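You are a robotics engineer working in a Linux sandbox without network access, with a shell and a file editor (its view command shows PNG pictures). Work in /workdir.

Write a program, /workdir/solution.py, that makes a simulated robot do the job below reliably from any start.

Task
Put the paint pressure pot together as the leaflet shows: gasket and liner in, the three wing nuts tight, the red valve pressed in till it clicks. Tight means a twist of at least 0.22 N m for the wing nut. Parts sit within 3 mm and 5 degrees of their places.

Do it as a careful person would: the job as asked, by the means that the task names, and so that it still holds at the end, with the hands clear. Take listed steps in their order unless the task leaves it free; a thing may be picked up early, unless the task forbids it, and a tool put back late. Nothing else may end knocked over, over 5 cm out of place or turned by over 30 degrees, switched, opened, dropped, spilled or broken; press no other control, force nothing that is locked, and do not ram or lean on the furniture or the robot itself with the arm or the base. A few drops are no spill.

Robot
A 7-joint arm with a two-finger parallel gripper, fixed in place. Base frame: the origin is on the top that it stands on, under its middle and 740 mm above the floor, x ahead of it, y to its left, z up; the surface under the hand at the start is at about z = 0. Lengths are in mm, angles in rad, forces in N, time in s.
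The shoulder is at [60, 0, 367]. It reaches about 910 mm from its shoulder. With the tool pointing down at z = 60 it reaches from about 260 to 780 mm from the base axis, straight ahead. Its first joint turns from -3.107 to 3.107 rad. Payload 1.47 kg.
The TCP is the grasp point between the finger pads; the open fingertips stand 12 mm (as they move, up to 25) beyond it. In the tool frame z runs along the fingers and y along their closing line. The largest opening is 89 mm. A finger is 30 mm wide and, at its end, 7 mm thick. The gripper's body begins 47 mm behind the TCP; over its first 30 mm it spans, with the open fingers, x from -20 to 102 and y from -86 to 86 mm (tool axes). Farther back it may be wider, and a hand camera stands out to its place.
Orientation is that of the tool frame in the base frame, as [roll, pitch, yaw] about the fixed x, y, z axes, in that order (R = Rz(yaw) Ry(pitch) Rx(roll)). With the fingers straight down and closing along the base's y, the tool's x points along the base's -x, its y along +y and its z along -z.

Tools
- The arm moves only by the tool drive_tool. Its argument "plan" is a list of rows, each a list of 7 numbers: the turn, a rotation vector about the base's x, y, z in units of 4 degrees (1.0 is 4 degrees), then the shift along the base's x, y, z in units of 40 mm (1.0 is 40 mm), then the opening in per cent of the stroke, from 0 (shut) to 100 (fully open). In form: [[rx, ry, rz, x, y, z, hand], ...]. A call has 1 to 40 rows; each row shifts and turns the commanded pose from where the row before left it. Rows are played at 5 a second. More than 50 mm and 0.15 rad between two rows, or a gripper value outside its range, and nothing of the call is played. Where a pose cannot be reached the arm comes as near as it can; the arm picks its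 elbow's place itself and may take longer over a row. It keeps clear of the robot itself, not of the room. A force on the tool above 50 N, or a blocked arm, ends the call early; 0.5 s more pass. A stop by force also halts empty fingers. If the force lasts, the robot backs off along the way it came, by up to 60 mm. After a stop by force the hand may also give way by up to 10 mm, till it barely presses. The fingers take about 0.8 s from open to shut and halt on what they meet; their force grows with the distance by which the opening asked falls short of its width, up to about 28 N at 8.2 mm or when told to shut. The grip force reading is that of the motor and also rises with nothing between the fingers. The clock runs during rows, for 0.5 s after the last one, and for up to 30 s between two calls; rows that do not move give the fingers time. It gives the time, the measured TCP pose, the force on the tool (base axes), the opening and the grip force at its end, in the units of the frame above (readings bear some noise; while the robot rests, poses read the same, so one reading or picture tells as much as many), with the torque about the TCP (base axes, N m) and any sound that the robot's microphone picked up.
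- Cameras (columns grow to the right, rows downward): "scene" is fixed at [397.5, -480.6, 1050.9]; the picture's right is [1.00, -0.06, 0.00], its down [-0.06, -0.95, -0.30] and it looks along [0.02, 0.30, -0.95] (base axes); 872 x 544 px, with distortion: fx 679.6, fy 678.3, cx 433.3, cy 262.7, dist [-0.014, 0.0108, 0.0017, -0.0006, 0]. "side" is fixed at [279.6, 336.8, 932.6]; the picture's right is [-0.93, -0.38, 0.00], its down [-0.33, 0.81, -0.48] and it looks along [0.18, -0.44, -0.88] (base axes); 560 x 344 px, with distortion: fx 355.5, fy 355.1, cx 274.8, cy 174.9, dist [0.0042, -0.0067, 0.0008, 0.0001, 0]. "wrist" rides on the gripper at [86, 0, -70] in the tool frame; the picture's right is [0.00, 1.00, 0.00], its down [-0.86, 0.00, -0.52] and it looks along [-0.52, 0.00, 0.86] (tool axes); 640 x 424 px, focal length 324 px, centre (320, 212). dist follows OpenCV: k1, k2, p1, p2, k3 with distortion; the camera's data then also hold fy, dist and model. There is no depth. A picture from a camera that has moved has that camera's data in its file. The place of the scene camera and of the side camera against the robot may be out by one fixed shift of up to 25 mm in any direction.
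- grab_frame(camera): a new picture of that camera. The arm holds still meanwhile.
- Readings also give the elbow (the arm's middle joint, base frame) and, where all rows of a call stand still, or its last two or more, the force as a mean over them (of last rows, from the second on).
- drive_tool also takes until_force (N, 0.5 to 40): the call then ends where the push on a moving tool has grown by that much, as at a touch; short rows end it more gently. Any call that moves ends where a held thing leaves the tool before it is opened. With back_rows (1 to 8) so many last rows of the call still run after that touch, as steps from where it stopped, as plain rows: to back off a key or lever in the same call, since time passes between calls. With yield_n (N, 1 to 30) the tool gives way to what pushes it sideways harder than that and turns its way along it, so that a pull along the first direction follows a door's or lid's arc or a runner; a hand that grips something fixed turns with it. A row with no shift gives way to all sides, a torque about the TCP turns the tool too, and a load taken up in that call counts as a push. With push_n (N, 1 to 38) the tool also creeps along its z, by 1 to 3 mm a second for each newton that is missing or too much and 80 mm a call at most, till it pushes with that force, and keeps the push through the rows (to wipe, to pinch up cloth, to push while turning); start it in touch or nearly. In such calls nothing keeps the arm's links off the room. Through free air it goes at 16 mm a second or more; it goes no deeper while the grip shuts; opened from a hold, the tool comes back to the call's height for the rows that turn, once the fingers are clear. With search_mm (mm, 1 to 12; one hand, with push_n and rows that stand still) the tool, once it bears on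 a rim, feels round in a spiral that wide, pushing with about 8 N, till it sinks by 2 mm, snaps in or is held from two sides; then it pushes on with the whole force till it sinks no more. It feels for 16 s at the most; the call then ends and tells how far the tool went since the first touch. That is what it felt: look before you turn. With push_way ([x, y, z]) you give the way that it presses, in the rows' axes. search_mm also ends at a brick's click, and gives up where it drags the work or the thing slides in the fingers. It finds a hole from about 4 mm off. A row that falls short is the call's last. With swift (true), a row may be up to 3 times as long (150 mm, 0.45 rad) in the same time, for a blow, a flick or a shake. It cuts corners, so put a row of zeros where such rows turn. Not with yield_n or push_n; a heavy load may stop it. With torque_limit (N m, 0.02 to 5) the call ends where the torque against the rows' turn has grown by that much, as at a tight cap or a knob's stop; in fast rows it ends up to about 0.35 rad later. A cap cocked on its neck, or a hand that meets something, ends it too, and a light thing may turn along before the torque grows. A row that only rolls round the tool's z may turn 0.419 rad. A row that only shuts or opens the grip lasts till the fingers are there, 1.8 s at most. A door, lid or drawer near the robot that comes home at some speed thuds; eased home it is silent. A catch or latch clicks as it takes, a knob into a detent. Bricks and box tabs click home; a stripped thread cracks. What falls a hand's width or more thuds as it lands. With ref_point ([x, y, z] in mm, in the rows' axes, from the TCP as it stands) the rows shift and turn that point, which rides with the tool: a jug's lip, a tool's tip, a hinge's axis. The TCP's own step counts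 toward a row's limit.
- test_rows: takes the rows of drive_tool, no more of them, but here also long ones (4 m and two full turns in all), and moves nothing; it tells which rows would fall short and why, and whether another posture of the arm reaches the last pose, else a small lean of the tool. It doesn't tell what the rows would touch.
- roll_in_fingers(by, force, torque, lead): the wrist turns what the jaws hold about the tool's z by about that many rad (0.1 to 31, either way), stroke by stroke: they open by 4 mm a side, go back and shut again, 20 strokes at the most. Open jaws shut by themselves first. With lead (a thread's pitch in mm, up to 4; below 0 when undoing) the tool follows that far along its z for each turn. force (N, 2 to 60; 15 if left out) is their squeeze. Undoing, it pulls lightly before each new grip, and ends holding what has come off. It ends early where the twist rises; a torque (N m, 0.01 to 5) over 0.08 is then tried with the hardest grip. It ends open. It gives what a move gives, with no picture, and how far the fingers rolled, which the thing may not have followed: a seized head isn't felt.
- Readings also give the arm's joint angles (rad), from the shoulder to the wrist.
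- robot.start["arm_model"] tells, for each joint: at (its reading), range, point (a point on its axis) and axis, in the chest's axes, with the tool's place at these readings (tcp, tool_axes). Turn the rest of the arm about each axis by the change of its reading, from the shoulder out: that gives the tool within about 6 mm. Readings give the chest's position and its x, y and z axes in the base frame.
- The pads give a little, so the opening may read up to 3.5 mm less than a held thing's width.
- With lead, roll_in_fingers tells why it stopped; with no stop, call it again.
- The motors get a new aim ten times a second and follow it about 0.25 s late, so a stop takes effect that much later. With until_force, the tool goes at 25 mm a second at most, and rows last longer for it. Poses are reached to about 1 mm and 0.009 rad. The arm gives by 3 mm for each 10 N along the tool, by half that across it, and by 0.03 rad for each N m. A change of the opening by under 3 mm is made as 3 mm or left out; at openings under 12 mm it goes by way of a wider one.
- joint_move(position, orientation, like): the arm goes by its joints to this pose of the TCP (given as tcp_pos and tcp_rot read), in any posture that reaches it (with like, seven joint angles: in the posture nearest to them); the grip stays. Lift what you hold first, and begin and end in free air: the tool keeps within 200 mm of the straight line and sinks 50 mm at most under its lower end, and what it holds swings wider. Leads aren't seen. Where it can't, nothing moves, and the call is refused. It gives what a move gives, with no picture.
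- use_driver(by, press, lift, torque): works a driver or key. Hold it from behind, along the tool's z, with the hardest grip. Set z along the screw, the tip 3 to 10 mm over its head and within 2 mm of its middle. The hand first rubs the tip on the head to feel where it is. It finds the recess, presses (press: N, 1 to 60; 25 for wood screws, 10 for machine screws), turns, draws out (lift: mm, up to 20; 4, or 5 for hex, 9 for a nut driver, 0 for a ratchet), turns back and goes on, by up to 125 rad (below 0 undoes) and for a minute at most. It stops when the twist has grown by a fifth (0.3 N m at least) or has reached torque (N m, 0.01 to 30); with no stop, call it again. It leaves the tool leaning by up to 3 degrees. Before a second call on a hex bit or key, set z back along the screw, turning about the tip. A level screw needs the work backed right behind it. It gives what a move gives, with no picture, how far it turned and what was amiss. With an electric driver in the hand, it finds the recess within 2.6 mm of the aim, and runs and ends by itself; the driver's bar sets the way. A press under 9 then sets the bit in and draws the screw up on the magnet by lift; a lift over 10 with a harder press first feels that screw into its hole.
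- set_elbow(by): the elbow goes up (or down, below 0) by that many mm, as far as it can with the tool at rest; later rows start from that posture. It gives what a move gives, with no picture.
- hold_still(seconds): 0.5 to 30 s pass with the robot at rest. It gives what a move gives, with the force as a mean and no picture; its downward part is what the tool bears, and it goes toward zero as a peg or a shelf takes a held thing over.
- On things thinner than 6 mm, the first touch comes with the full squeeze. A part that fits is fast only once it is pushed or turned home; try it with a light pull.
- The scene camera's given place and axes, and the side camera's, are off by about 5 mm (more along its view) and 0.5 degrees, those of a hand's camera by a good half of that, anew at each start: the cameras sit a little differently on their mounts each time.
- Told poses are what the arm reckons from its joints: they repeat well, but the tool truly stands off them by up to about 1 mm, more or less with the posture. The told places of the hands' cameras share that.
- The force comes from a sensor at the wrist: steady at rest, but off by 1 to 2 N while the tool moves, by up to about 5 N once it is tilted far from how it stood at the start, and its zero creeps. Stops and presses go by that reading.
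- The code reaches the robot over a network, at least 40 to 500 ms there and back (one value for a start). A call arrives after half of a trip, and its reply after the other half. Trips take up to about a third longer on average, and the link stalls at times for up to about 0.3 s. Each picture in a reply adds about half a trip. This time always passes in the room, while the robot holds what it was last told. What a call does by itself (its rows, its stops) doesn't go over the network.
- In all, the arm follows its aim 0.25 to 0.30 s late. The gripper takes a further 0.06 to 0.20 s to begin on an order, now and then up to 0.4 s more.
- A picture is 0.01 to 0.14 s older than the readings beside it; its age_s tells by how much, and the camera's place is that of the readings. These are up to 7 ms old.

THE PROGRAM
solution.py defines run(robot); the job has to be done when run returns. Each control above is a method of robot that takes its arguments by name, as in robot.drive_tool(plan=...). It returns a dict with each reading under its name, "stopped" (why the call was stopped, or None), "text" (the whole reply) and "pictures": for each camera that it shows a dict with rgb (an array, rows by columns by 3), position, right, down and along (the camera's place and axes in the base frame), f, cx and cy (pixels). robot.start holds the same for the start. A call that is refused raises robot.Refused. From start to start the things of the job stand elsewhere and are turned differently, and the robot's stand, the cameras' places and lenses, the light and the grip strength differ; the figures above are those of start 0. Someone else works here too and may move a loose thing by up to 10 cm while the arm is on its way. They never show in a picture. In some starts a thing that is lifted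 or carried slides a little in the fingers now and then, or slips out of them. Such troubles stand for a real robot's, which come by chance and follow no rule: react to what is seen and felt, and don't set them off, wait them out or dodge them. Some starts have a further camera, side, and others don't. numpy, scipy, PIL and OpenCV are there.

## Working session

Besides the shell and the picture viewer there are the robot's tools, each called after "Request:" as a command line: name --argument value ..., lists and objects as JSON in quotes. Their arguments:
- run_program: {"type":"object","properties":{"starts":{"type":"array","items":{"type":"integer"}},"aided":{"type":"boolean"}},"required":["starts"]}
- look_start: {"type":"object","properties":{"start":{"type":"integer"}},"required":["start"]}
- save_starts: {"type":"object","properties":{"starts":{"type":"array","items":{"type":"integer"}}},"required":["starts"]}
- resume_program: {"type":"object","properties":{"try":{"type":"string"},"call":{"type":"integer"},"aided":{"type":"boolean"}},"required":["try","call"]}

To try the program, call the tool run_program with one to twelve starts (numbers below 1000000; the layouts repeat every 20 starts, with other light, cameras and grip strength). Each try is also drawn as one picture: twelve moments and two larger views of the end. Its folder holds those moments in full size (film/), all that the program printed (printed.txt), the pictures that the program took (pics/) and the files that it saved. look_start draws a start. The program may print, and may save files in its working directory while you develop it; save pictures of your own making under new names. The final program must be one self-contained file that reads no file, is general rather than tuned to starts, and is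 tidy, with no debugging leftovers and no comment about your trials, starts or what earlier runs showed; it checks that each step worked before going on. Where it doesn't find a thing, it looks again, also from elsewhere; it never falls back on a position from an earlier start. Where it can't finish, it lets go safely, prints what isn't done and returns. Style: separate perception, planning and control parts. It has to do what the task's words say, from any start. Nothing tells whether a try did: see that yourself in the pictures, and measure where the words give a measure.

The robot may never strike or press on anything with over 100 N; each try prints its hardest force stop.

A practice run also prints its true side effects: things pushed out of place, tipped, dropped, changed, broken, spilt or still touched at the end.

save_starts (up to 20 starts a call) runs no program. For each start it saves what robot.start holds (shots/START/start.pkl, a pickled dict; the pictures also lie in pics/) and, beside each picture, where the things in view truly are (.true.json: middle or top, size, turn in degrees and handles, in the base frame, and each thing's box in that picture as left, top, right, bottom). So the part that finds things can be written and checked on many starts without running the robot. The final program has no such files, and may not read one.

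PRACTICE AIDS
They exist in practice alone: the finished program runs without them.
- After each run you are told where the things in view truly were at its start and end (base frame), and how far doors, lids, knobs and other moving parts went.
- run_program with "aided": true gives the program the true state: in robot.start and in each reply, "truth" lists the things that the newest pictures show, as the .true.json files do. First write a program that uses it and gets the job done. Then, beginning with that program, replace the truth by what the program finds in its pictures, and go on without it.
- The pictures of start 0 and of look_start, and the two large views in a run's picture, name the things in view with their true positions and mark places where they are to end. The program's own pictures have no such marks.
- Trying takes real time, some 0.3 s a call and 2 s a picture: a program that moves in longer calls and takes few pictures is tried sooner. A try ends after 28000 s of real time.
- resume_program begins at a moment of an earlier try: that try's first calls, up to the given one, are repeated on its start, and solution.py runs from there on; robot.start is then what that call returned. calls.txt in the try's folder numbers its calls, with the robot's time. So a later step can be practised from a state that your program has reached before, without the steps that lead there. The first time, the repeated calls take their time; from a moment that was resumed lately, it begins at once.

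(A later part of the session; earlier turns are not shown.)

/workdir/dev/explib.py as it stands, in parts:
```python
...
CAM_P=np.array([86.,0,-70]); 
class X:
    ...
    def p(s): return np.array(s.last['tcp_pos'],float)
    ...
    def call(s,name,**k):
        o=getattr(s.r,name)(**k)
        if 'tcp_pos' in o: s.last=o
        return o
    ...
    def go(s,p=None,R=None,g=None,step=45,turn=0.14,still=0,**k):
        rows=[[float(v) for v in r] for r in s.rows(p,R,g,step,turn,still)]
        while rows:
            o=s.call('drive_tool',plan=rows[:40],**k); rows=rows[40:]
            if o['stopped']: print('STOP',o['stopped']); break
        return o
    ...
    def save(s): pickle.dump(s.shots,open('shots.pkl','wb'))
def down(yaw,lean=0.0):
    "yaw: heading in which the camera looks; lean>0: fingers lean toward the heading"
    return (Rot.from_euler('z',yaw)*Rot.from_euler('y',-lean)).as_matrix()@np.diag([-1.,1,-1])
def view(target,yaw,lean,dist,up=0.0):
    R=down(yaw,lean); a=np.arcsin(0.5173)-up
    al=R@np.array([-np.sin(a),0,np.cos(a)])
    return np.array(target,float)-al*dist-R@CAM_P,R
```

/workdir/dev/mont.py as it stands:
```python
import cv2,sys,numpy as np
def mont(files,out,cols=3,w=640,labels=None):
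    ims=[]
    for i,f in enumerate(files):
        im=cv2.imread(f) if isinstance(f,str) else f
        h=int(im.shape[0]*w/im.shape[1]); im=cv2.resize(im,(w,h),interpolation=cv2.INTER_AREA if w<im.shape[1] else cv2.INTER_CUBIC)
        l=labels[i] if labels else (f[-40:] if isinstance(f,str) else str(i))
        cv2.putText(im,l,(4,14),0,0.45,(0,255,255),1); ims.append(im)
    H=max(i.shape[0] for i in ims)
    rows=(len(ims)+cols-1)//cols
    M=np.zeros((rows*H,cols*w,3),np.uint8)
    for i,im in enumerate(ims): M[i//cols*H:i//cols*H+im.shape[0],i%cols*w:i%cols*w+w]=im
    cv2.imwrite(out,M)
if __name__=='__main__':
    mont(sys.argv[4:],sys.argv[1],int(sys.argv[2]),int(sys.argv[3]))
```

View /workdir/tmp/a.jpg

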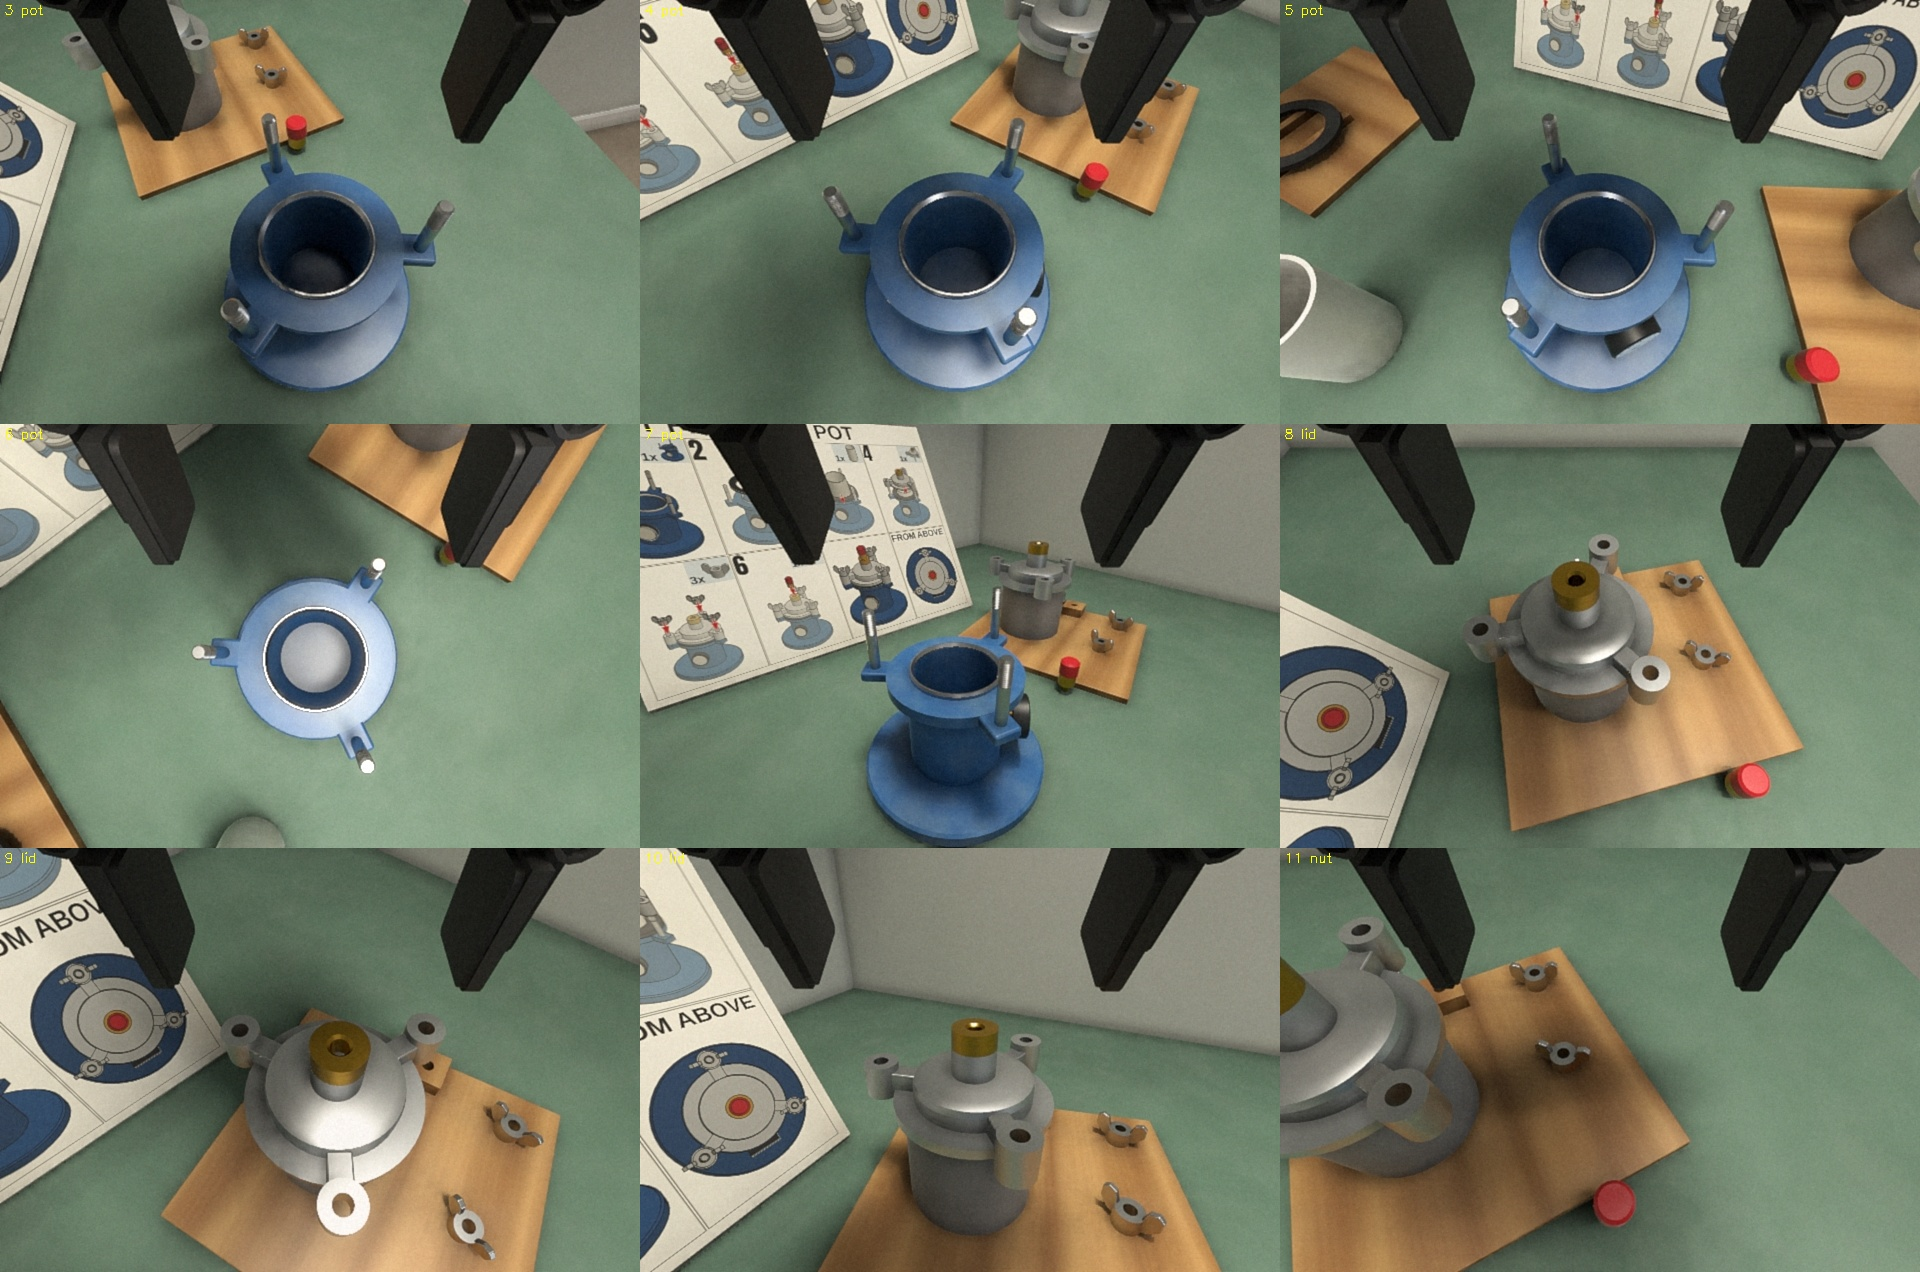

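View /workdir/tmp/b.jpg

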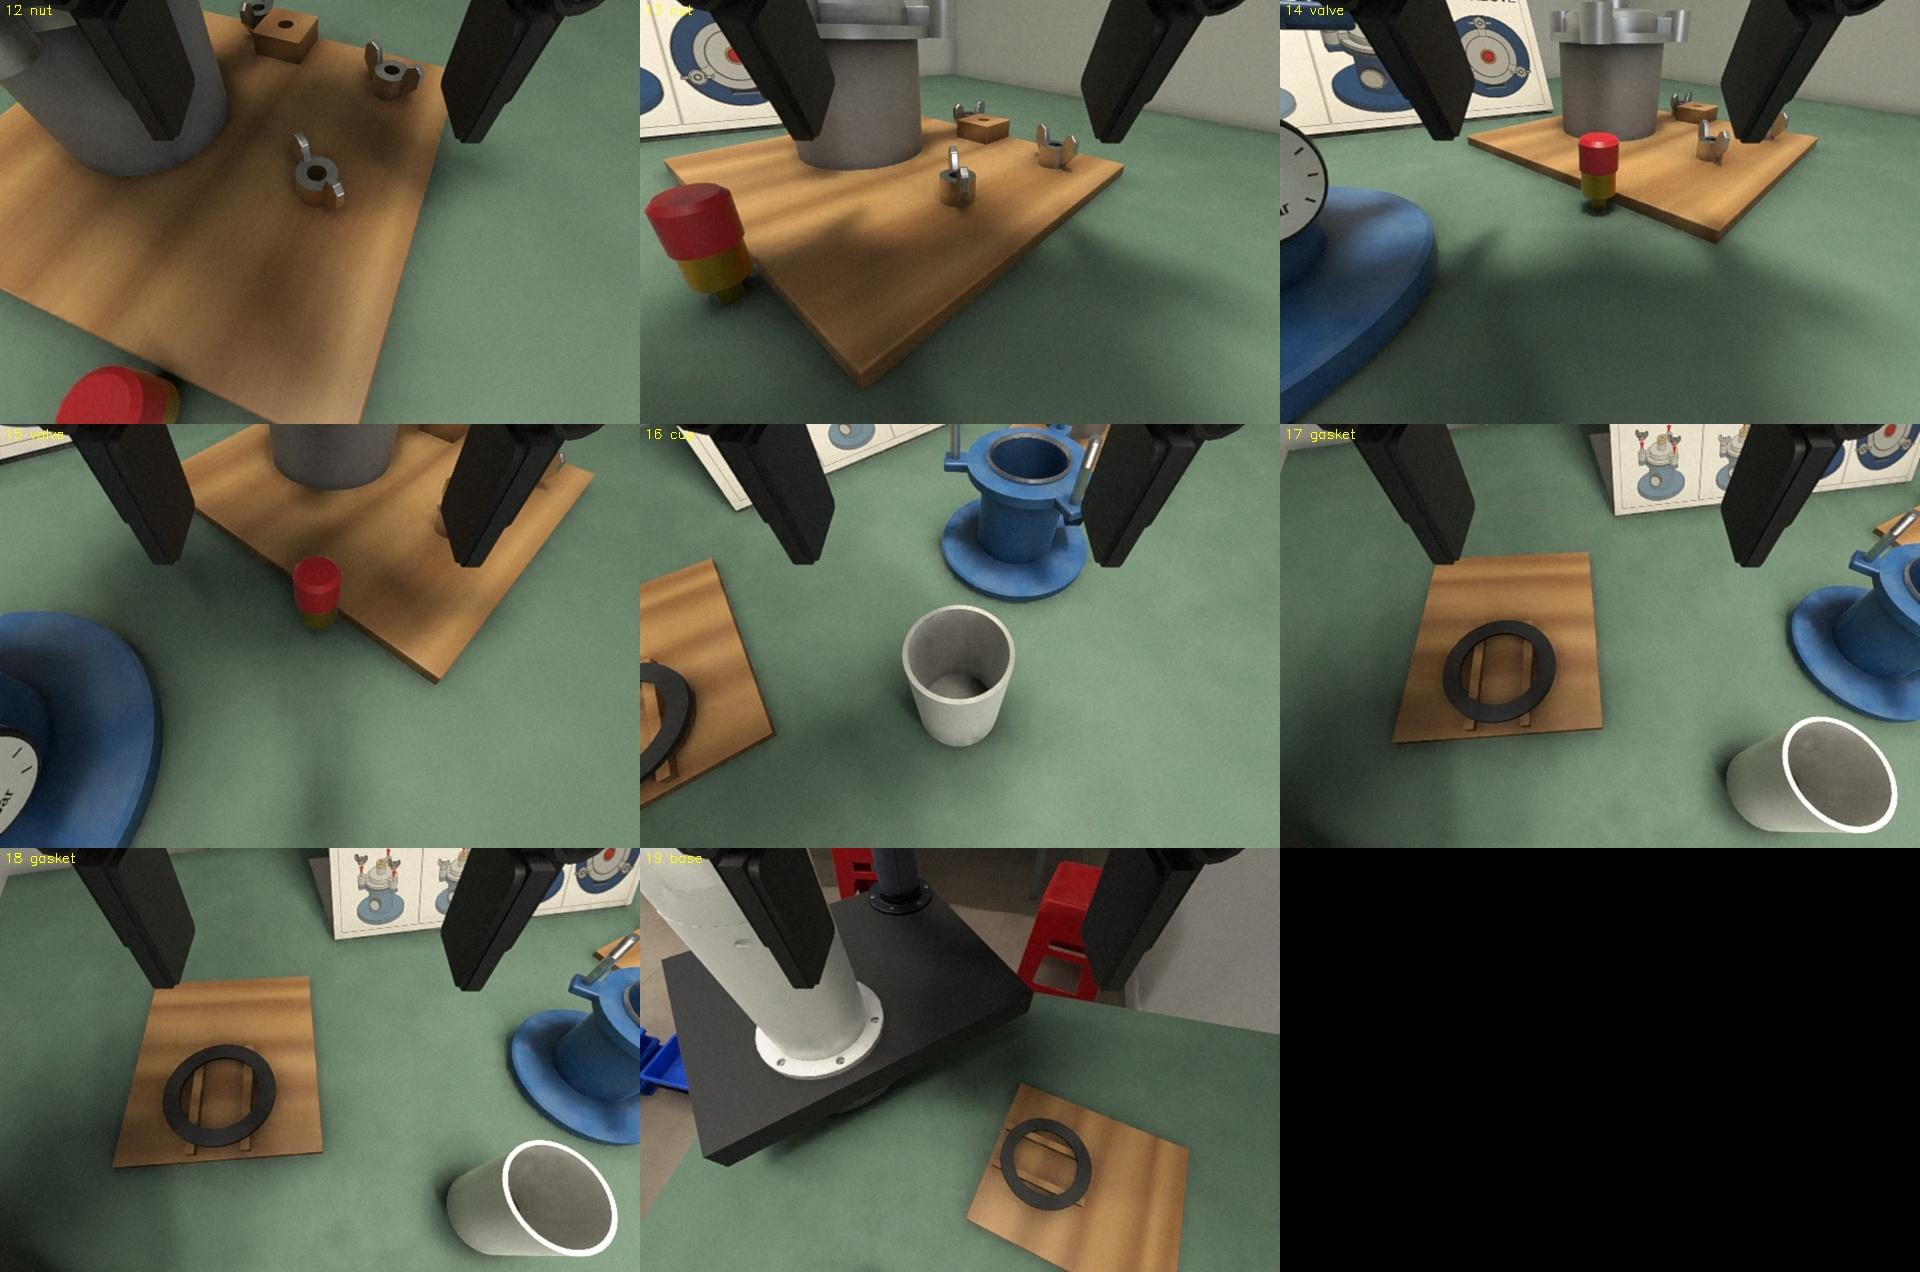

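```bash
cd /workdir; pip list 2>/dev/null | head -40; which gcc g++ cc; cat >> dev/explib.py <<'E'
class Kin:
    def __init__(s,start):
        m=start['arm_model']; c=np.array(start['chest position'])
        s.at=np.array(m['at']); s.rng=np.array(m['range']); s.pt=np.array(m['point'])+c; s.ax=np.array(m['axis']); s.ax/=np.linalg.norm(s.ax,axis=1)[:,None]
        s.tcp=np.array(m['tcp'])+c; s.R0=np.array(m['tool_axes']).T
    def fk(s,q):
        R=np.eye(3); t=np.zeros(3); P=[];A=[]
        Rs=Rot.from_rotvec(s.ax*(np.array(q)-s.at)[:,None]).as_matrix()
        for i in range(7):
            P.append(R@s.pt[i]+t); A.append(R@s.ax[i])
            t=t+R@(s.pt[i]-Rs[i]@s.pt[i]); R=R@Rs[i]
        return R@s.tcp+t,R@s.R0,np.array(P),np.array(A)
    def ik(s,p,R):
        a=np.arctan2(p[1],p[0]-60); h=np.arctan2(-R[0,1],R[1,1])
        q=np.array([a,0.2,0,1.8,0,1.0,(a-h+np.pi+np.pi)%(2*np.pi)-np.pi])
        for it in range(100):
            p1,R1,P,A=s.fk(q)
            e=np.r_[(p-p1)/300,Rot.from_matrix(R@R1.T).as_rotvec()]
            if np.linalg.norm(e)<1e-4: break
            J=np.r_[np.cross(A,p1-P).T/300,A.T]; J[:,2]=0
            d=J.T@np.linalg.solve(J@J.T+1e-3*np.eye(6),e); q+=d*min(1,0.3/abs(d).max())
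        q[6]=(q[6]+np.pi)%(2*np.pi)-np.pi
        return q,np.linalg.norm(e)
def jmove(x,K,p,R):
    q,e=K.ik(np.array(p,float),R)
    try:
        return x.call('joint_move',position=[float(v) for v in p],orientation=[float(v) for v in Rot.from_matrix(R).as_euler('xyz')],like=[float(v) for v in np.clip(q,K.rng[:,0],K.rng[:,1])])
    except x.r.Refused as ex: print('REFUSED',ex,q.round(2),e)
E
python3 - <<'E'
import sys; sys.path.insert(0,'dev')
from explib import *
np.set_printoptions(suppress=True,precision=3,linewidth=150)
for s in (0,1):
    d=pickle.load(open(f'shots/{s}/start.pkl','rb')); K=Kin(d)
    print(*K.fk(np.zeros(7)),sep='\n')
for p in([450,0,300],[450,-100,100],[700,-300,20],[230,110,20]):
    print(K.ik(np.array(p),down(0.3)))
for s in range(40):
    d=pickle.load(open(f'shots/{s}/start.pkl','rb')); print(d['joint angles'],d['tcp_pos'],len(d['pictures']))
E
```

```text
[ -41.11     0.106 1249.299]
[[-1. -0.  0.]
 [ 0. -1.  0.]
 [ 0.  0.  1.]]
[[  59.9      0.     367.1  ]
 [  59.9      0.     367.1  ]
 [  59.912    0.019  660.127]
 [ 112.432    0.011  660.083]
 [  34.917   -0.002 1002.505]
 [  34.917   -0.002 1002.505]
 [ -41.12     0.06  1099.499]]
[[ 0.  0.  1.]
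 [ 0.  1.  0.]
 [-0.  0.  1.]
 [ 0.  1. -0.]
 [ 0.  0.  1.]
 [ 0.  1. -0.]
 [ 0.  0.  1.]]
[ -41.15    -0.042 1249.155]
[[-1.  0.  0.]
 [-0. -1. -0.]
 [ 0. -0.  1.]]
[[  59.9     -0.1    366.9  ]
 [  59.9     -0.1    366.9  ]
 [  59.918   -0.134  659.93 ]
 [ 112.367   -0.093  659.9  ]
 [  34.898   -0.105 1002.396]
 [  34.898   -0.105 1002.396]
 [ -41.158   -0.055 1099.355]]
[[ 0.  0.  1.]
 [-0.  1.  0.]
 [-0. -0.  1.]
 [-0.  1. -0.]
 [ 0.  0.  1.]
 [-0.  1. -0.]
 [ 0. -0.  1.]]
(array([ 0.   , -0.234,  0.   ,  2.368,  0.   ,  1.008,  2.842]), np.float64(6.672210525647968e-07))
(array([-0.251,  0.265,  0.   ,  2.496,  0.   ,  0.381,  2.591]), np.float64(1.6808528307678134e-06))
(array([-0.438,  1.359,  0.   ,  0.755,  0.   ,  1.028,  2.403]), np.float64(2.7857365908961823e-05))
(array([ 0.574,  0.402,  0.   ,  3.066, -0.   , -0.326, -2.867]), np.float64(6.845111020800112e-05))
[-1.747, -0.798, 1.112, 2.126, 0.702, 1.473, 2.267] [449.7, -110.4, 366.7] 3
[-0.934, -0.241, 0.101, 2.166, 0.026, 1.216, 2.297] [335.6, -297.3, 370.6] 3
[-1.616, -0.949, 0.848, 2.316, 0.654, 1.571, 2.107] [364.1, -119.3, 380.3] 3
[-0.789, -0.302, 0.401, 2.321, 0.129, 1.1, 2.677] [423.1, -134.2, 328.3] 3
[1.204, -1.031, -0.909, 2.295, -0.745, 1.625, -2.576] [392.3, -54.5, 373.8] 3
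[-0.901, -0.496, 0.051, 2.375, 0.024, 1.262, 2.278] [282.7, -247.7, 372.3] 3
[-0.962, -0.068, 0.035, 1.948, 0.002, 1.262, 2.215] [335.4, -366.2, 385.8] 3
[-1.749, -0.887, 1.166, 2.187, 0.799, 1.456, 2.248] [453.7, -91.6, 335.4] 3
[-0.99, -0.234, 0.094, 2.281, 0.024, 1.094, 2.231] [311.7, -309.8, 329.1] 3
[-0.972, -0.162, 0.031, 2.059, 0.005, 1.244, 2.199] [314.2, -346.5, 380.9] 3
[1.152, -0.349, -0.541, 2.096, -0.182, 1.351, -2.464] [402.9, 192.9, 410.7] 3
[-1.775, -0.843, 1.147, 2.164, 0.754, 1.454, 2.231] [449.7, -110.8, 347.0] 3
[-1.761, -0.899, 1.18, 2.201, 0.817, 1.443, 2.231] [453.4, -95.1, 327.9] 3
[1.468, -0.698, -1.091, 2.103, -0.613, 1.438, -2.555] [466.5, 23.7, 377.8] 3
[-0.965, -0.086, 0.026, 2.124, 0.003, 1.103, 2.203] [322.5, -357.9, 331.5] 3
[-1.031, -0.248, 0.45, 2.162, 0.115, 1.204, 2.508] [412.8, -209.2, 364.7] 3
[-0.916, -0.272, 0.463, 2.129, 0.127, 1.257, 2.635] [435.1, -157.5, 383.0] 3
[-1.023, -0.499, 0.068, 2.272, 0.033, 1.367, 2.171] [257.5, -268.5, 409.0] 3
[-1.285, -0.201, 0.099, 2.272, 0.023, 1.068, 1.943] [214.9, -376.3, 320.5] 3
[-1.391, -0.309, 0.082, 2.14, 0.026, 1.309, 1.824] [165.4, -373.5, 401.6] 3
[1.71, -0.497, -1.103, 2.129, -0.464, 1.283, -2.34] [443.7, 168.5, 358.4] 3
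[-1.101, -0.239, 0.616, 2.157, 0.148, 1.187, 2.588] [439.2, -174.0, 357.1] 3
[0.853, -0.515, 0.129, 2.313, 0.065, 1.34, -2.19] [233.8, 280.3, 397.9] 3
[-0.616, -0.197, 0.01, 2.22, 0.002, 1.119, 2.534] [399.2, -234.3, 338.0] 3
[0.813, -0.449, 0.119, 2.337, 0.054, 1.25, -2.238] [260.4, 283.2, 372.1] 3
[-0.696, -0.204, 0.058, 2.185, 0.012, 1.159, 2.496] [392.8, -245.0, 351.9] 3
[-1.325, -0.318, 0.084, 2.105, 0.026, 1.351, 1.89] [190.4, -363.4, 416.2] 3
[0.67, -0.236, 0.037, 2.021, 0.009, 1.354, -2.438] [370.6, 268.2, 419.8] 3
[1.175, -0.878, -0.695, 2.265, -0.515, 1.618, -2.478] [364.6, 27.0, 420.9] 3
[-0.991, -0.225, 0.681, 2.039, 0.147, 1.283, 2.779] [475.5, -102.5, 391.0] 3
[-0.735, -0.363, 0.058, 2.162, 0.021, 1.34, 2.456] [353.4, -230.0, 410.2] 3
[1.433, -0.702, -1.03, 1.997, -0.586, 1.557, -2.604] [464.0, 5.0, 421.1] 3
[0.836, -0.26, -0.183, 2.171, -0.051, 1.223, -2.464] [384.1, 237.6, 373.8] 3
[-0.775, -0.346, 0.431, 2.344, 0.157, 1.119, 2.705] [420.1, -111.5, 331.0] 3
[-0.983, -0.265, 0.518, 2.189, 0.141, 1.187, 2.609] [433.3, -163.1, 358.7] 3
[-0.691, -0.346, 0.063, 2.128, 0.024, 1.36, 2.503] [368.5, -217.3, 416.6] 3
[1.344, -0.977, -0.984, 2.304, -0.764, 1.536, -2.464] [413.7, -9.5, 352.9] 3
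[1.546, -0.855, -1.084, 2.087, -0.731, 1.553, -2.471] [462.5, 13.3, 382.9] 3
[-0.993, -0.199, 0.093, 2.257, 0.024, 1.086, 2.229] [315.4, -318.1, 325.5] 3
[-0.85, -0.295, 0.557, 2.103, 0.161, 1.293, 2.786] [456.8, -87.2, 393.5] 3which: no gcc in (/usr/local/sbin:/usr/local/bin:/usr/sbin:/usr/bin:/sbin:/bin)
which: no g++ in (/usr/local/sbin:/usr/local/bin:/usr/sbin:/usr/bin:/sbin:/bin)
which: no cc in (/usr/local/sbin:/usr/local/bin:/usr/sbin:/usr/bin:/sbin:/bin)
```

```bash
cd /workdir; cat dev/explib.py > solution.py; cat >> solution.py <<'E'
def run(robot):
    x=X(robot); K=Kin(robot.start); rad=np.radians; T={}
    def shot(tag):
        o=x.shot(tag)
        for t in o.get('truth') or []: T[(t['name'],round(t['centre'][0]/8),round(t['centre'][1]/8))]=t
    for i,az in enumerate(range(-80,81,20)):
        a=rad(az); R=down(a+np.pi/2,-rad(25)); c=np.array([60+480*np.cos(a),480*np.sin(a),450]); p=c-R@CAM_P
        o=jmove(x,K,p,R) if i==0 else x.go(p,R,still=1)
        print(az,x.last['time_s'],x.last['joint angles'],(x.p-p).round(1)); shot('survey')
    leaf=[t for t in T.values() if 'leaflet' in t['name']]
    def clear(p,R):
        if not leaf: return True
        L=leaf[0]; M=Rot.from_euler('z',rad(L['yaw'])).as_matrix()
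        pts=np.array([[a,b,c] for a in(-40,40,115) for b in(-90,0,90) for c in(-45,-150)]+[[0,55,20],[0,-55,20]])
        l=(p+pts@R.T-np.array([*L['centre'][:2],0]))@M
        return not np.any((abs(l[:,0])<240)&(l[:,2]<np.minimum(290,(l[:,1]+97+30)*265/193)))
    seen=[]
    for t in sorted(T.values(),key=lambda t:-np.arctan2(t['centre'][1],t['centre'][0])):
        n=t['name'].split()[-1]; c=np.array(t['centre'])
        if n in('leaflet','board') or any(np.linalg.norm(c-s)<5 for s in seen): continue
        seen.append(c)
        if n=='pot': c[2]=95
        az=np.arctan2(c[1],c[0]-60); r=np.hypot(c[1],c[0]-60)
        want={'pot':5,'lid':4}.get(n,2); got=0
        opts=[(60,0),(140,0),(-140,15),(-60,0),(-100,-25)] if n=='pot' else [(50,0),(-50,0),(130,0),(-130,0),(25,15),(-25,15),(90,0),(-90,0),(15,25),(-15,25)]
        for dy,lean in opts:
            dist=(175+70-c[2])/np.cos(rad(26+lean)) if n not in('pot',) else 200
            p,R=view(c,az+rad(dy),rad(lean),dist,rad(5)); q,e=K.ik(p,R)
            if e>1e-3 or not clear(p,R) or np.any(abs(q[6])>3.0) or q[3]>3.0 or q[3]<0.3: continue
            if x.p[2]<225: x.go(x.p*[0.95,0.95,0]+[0,0,235] if np.hypot(*x.p[:2])>500 else x.p*[1,1,0]+[0,0,235])
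            up=p*[0.95,0.95,0]+[0,0,235] if np.hypot(*p[:2])>500 else p*[1,1,0]+[0,0,235]
            if jmove(x,K,up,R) is None: continue
            x.go(p,R,still=1); print(n,dy,lean,x.last['time_s'],x.last['joint angles'],(x.p-p).round(1)); shot(n); got+=1
            if got==want: break
    x.save()
E
```

```text
(no output)
```

Request:
run_program --starts '[12]' --aided true

```text
start 12: the program ran to its end; ended at 186 s after 93 calls; force stops 0; side effects: none; picture: runs/005_start12/film.png
truly, at the start (base frame, mm): blue pressure pot middle [392.0, -53.0, 68.0], turned 163.0 degrees; black gasket middle [214.0, 104.0, 20.0], turned -38.0 degrees; white liner cup middle [380.0, 336.0, 46.0], turned 117.0 degrees; pot lid middle [585.0, 12.0, 58.0], turned -177.0 degrees; red relief valve middle [757.0, -256.0, 20.0], turned -146.0 degrees; wing nut middle [591.0, -458.0, 12.0], turned -6.0 degrees; wing nut middle [544.0, -315.0, 12.0], turned 2.0 degrees; wing nut middle [623.0, -327.0, 20.0], turned 21.0 degrees; lid board middle [629.0, -227.0, 39.0], turned -45.0 degrees; paint pot leaflet middle [625.0, 183.0, 133.0], turned -47.0 degrees
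truly, at the end (base frame, mm): blue pressure pot middle [392.0, -53.0, 68.0], turned 163.0 degrees; black gasket middle [214.0, 104.0, 20.0], turned -38.0 degrees; white liner cup middle [380.0, 336.0, 46.0], turned 117.0 degrees; pot lid middle [585.0, 12.0, 58.0], turned -177.0 degrees; red relief valve middle [757.0, -256.0, 20.0], turned -146.0 degrees; wing nut middle [591.0, -458.0, 12.0], turned -6.0 degrees; wing nut middle [544.0, -315.0, 12.0], turned 2.0 degrees; wing nut middle [623.0, -327.0, 20.0], turned 21.0 degrees; lid board middle [629.0, -227.0, 39.0], turned -45.0 degrees
-80 3.2 [-1.079, 0.11, -0.026, 1.868, -0.426, 1.323, 2.004] [0.7 0.4 1. ]
-60 6.7 [-0.871, 0.112, 0.119, 1.871, -0.445, 1.323, 2.014] [-0.9 -0.8 -0.6]
-40 9.2 [-0.665, 0.11, 0.274, 1.874, -0.463, 1.328, 2.021] [-0.6  0.4  0.1]
-20 11.7 [-0.452, 0.122, 0.421, 1.864, -0.478, 1.34, 2.044] [ 0.2  0.7 -0. ]
0 14.4 [-0.241, 0.129, 0.564, 1.866, -0.496, 1.349, 2.056] [-0.6 -0.7 -0.1]
20 17.1 [-0.124, 0.154, 0.815, 1.864, -0.529, 1.358, 2.079] [0.6 0.1 0.2]
40 19.7 [0.112, 0.187, 0.949, 1.854, -0.567, 1.388, 2.101] [-0.1  0.1 -0.2]
60 22.4 [0.318, 0.234, 1.124, 1.852, -0.621, 1.417, 2.149] [ 0.1 -0.5  0.5]
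80 24.9 [0.579, 0.281, 1.236, 1.85, -0.663, 1.438, 2.171] [-0.  -0.2  0.1]
cup 50 0 29.8 [0.625, 0.201, 0.168, 2.278, -0.056, 0.672, 2.292] [-0.7  0.5  0.6]
cup -50 0 39.5 [0.824, 0.197, 0.005, 2.279, -0.003, 0.667, -2.246] [0.3 0.1 0.5]
lid 50 0 49.4 [0.03, 0.375, -0.014, 2.023, -0.002, 0.747, 2.267] [-0.8 -0.2 -0.7]
lid -50 0 59.3 [0.012, 0.377, 0.019, 2.018, -0.012, 0.749, -2.253] [ 0.5 -0.3 -0.4]
lid 130 0 68.2 [0.03, 0.393, -0.017, 1.991, 0.01, 0.757, 0.859] [-0.1 -0.2  0.4]
lid -130 0 74.8 [0.024, 0.396, 0.007, 1.988, -0.009, 0.759, -0.862] [-0.2 -0.3 -0.7]
pot 60 0 82.8 [-0.197, -0.243, 0.037, 2.688, 0.014, 0.698, 2.079] [ 0.2  0.6 -0.9]
pot 140 0 88.8 [-0.15, -0.234, -0.012, 2.681, 0.002, 0.696, 0.693] [ 0.1  0.5 -0.6]
pot -140 15 94.5 [0.007, 0.002, -0.037, 2.409, -0.168, 0.962, -0.45] [-0.7  0.2  0.7]
pot -60 0 100.7 [-0.143, -0.25, -0.007, 2.695, -0.01, 0.693, -2.08] [-0.4 -0.3 -0. ]
pot -100 -25 106.0 [-0.475, -0.157, -0.038, 2.651, 0.592, 0.826, -2.192] [-0.1  0.5  0.1]
valve 25 15 115.7 [-0.41, 0.623, -0.04, 1.618, 0.239, 0.691, 2.443] [-0.  -0.7 -0.6]
valve -25 15 126.0 [-0.29, 0.623, 0.035, 1.621, -0.241, 0.686, -2.45] [ 0.6 -0.3 -0.5]
nut 50 0 136.3 [-0.532, 0.728, -0.033, 1.447, 0.033, 0.97, 2.218] [-0.   0.7 -1.1]
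nut -50 0 146.1 [-0.497, 0.726, 0.003, 1.447, -0.003, 0.97, -2.234] [ 0.5 -0.2  0.2]
nut 50 0 156.0 [-0.579, 0.487, -0.042, 1.847, 0.028, 0.813, 2.21] [-0.1 -0.6 -0.6]
nut -50 0 165.7 [-0.541, 0.487, 0.005, 1.843, -0.005, 0.819, -2.225] [-0.2  0.4  0. ]
nut 50 0 175.4 [-0.724, 0.929, -0.033, 1.091, 0.03, 1.124, 2.225] [-0.   0.2 -0.6]
nut -50 0 185.4 [-0.689, 0.92, 0.017, 1.107, -0.014, 1.114, -2.234] [-0.3  0.6  0.1]
```

```bash
cd /workdir; cat > dev/showshots.py <<'E'
import sys; sys.path.insert(0,'/workdir/dev')
from mont import mont
import pickle,cv2
S=pickle.load(open(sys.argv[1]+'/shots.pkl','rb'))
idx=[i for i,s in enumerate(S) if s['tag'] in sys.argv[4:] or str(i) in sys.argv[4:] or len(sys.argv)==4]
mont([S[i]['pic']['rgb'][::-1,::-1,::-1].copy() if 'dist' not in S[i]['pic'] else S[i]['pic']['rgb'][:,:,::-1].copy() for i in idx],'/workdir/tmp/a.jpg',int(sys.argv[2]),int(sys.argv[3]),[f"{i} {S[i]['tag']}" for i in idx])
E
python3 dev/showshots.py runs/005_start12 3 640 2 3 4 5 6 lid
```

```text
(no output)
```

View /workdir/tmp/a.jpg

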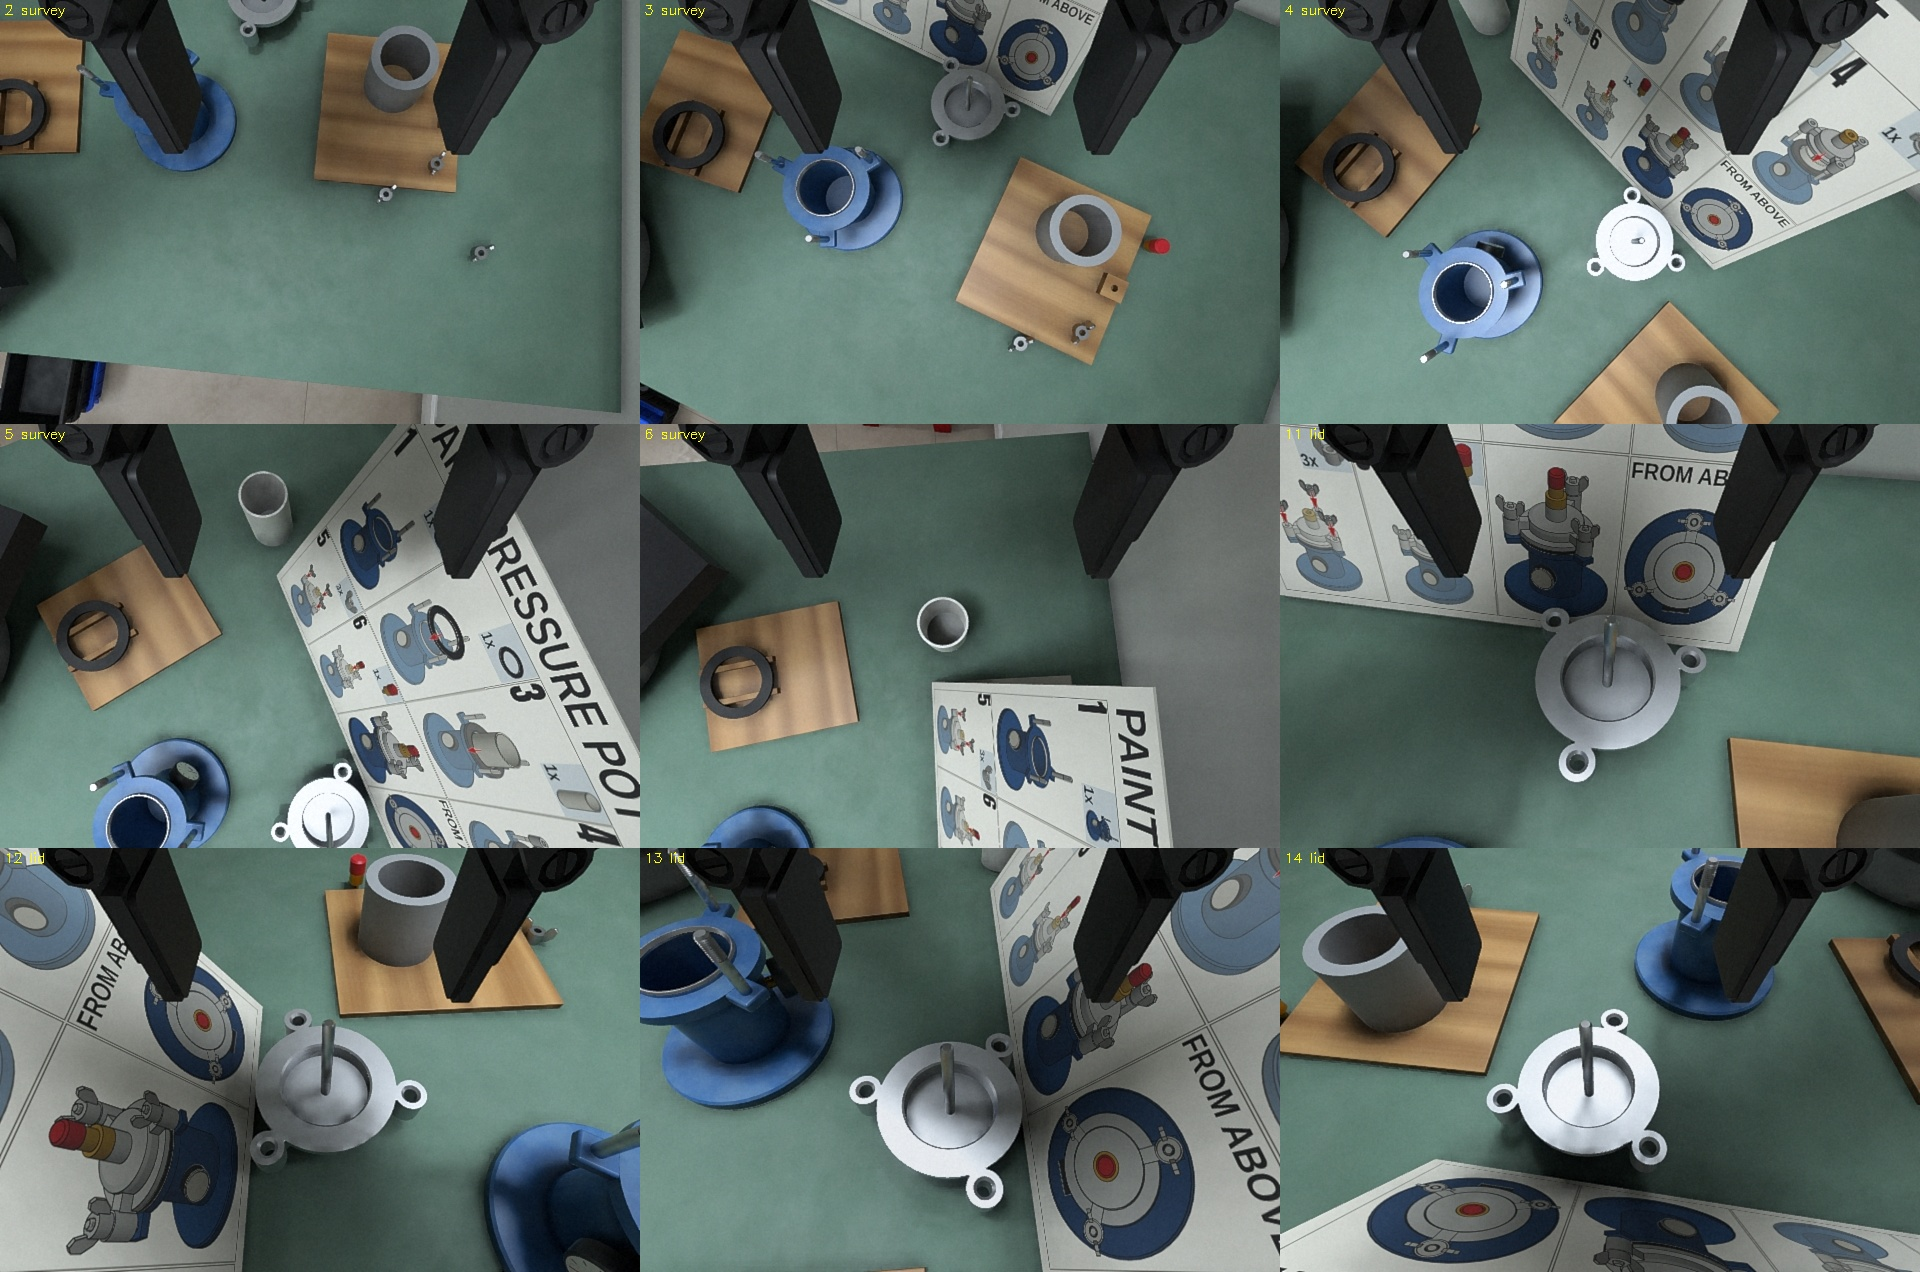

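```bash
cd /workdir; sed -i "s/print(az,x.last\['time_s'\],x.last\['joint angles'\],(x.p-p).round(1)); //; s/print(n,dy,lean,x.last\['time_s'\],x.last\['joint angles'\],(x.p-p).round(1)); //" solution.py; cp solution.py dev/collect.py
```

```text
(no output)
```

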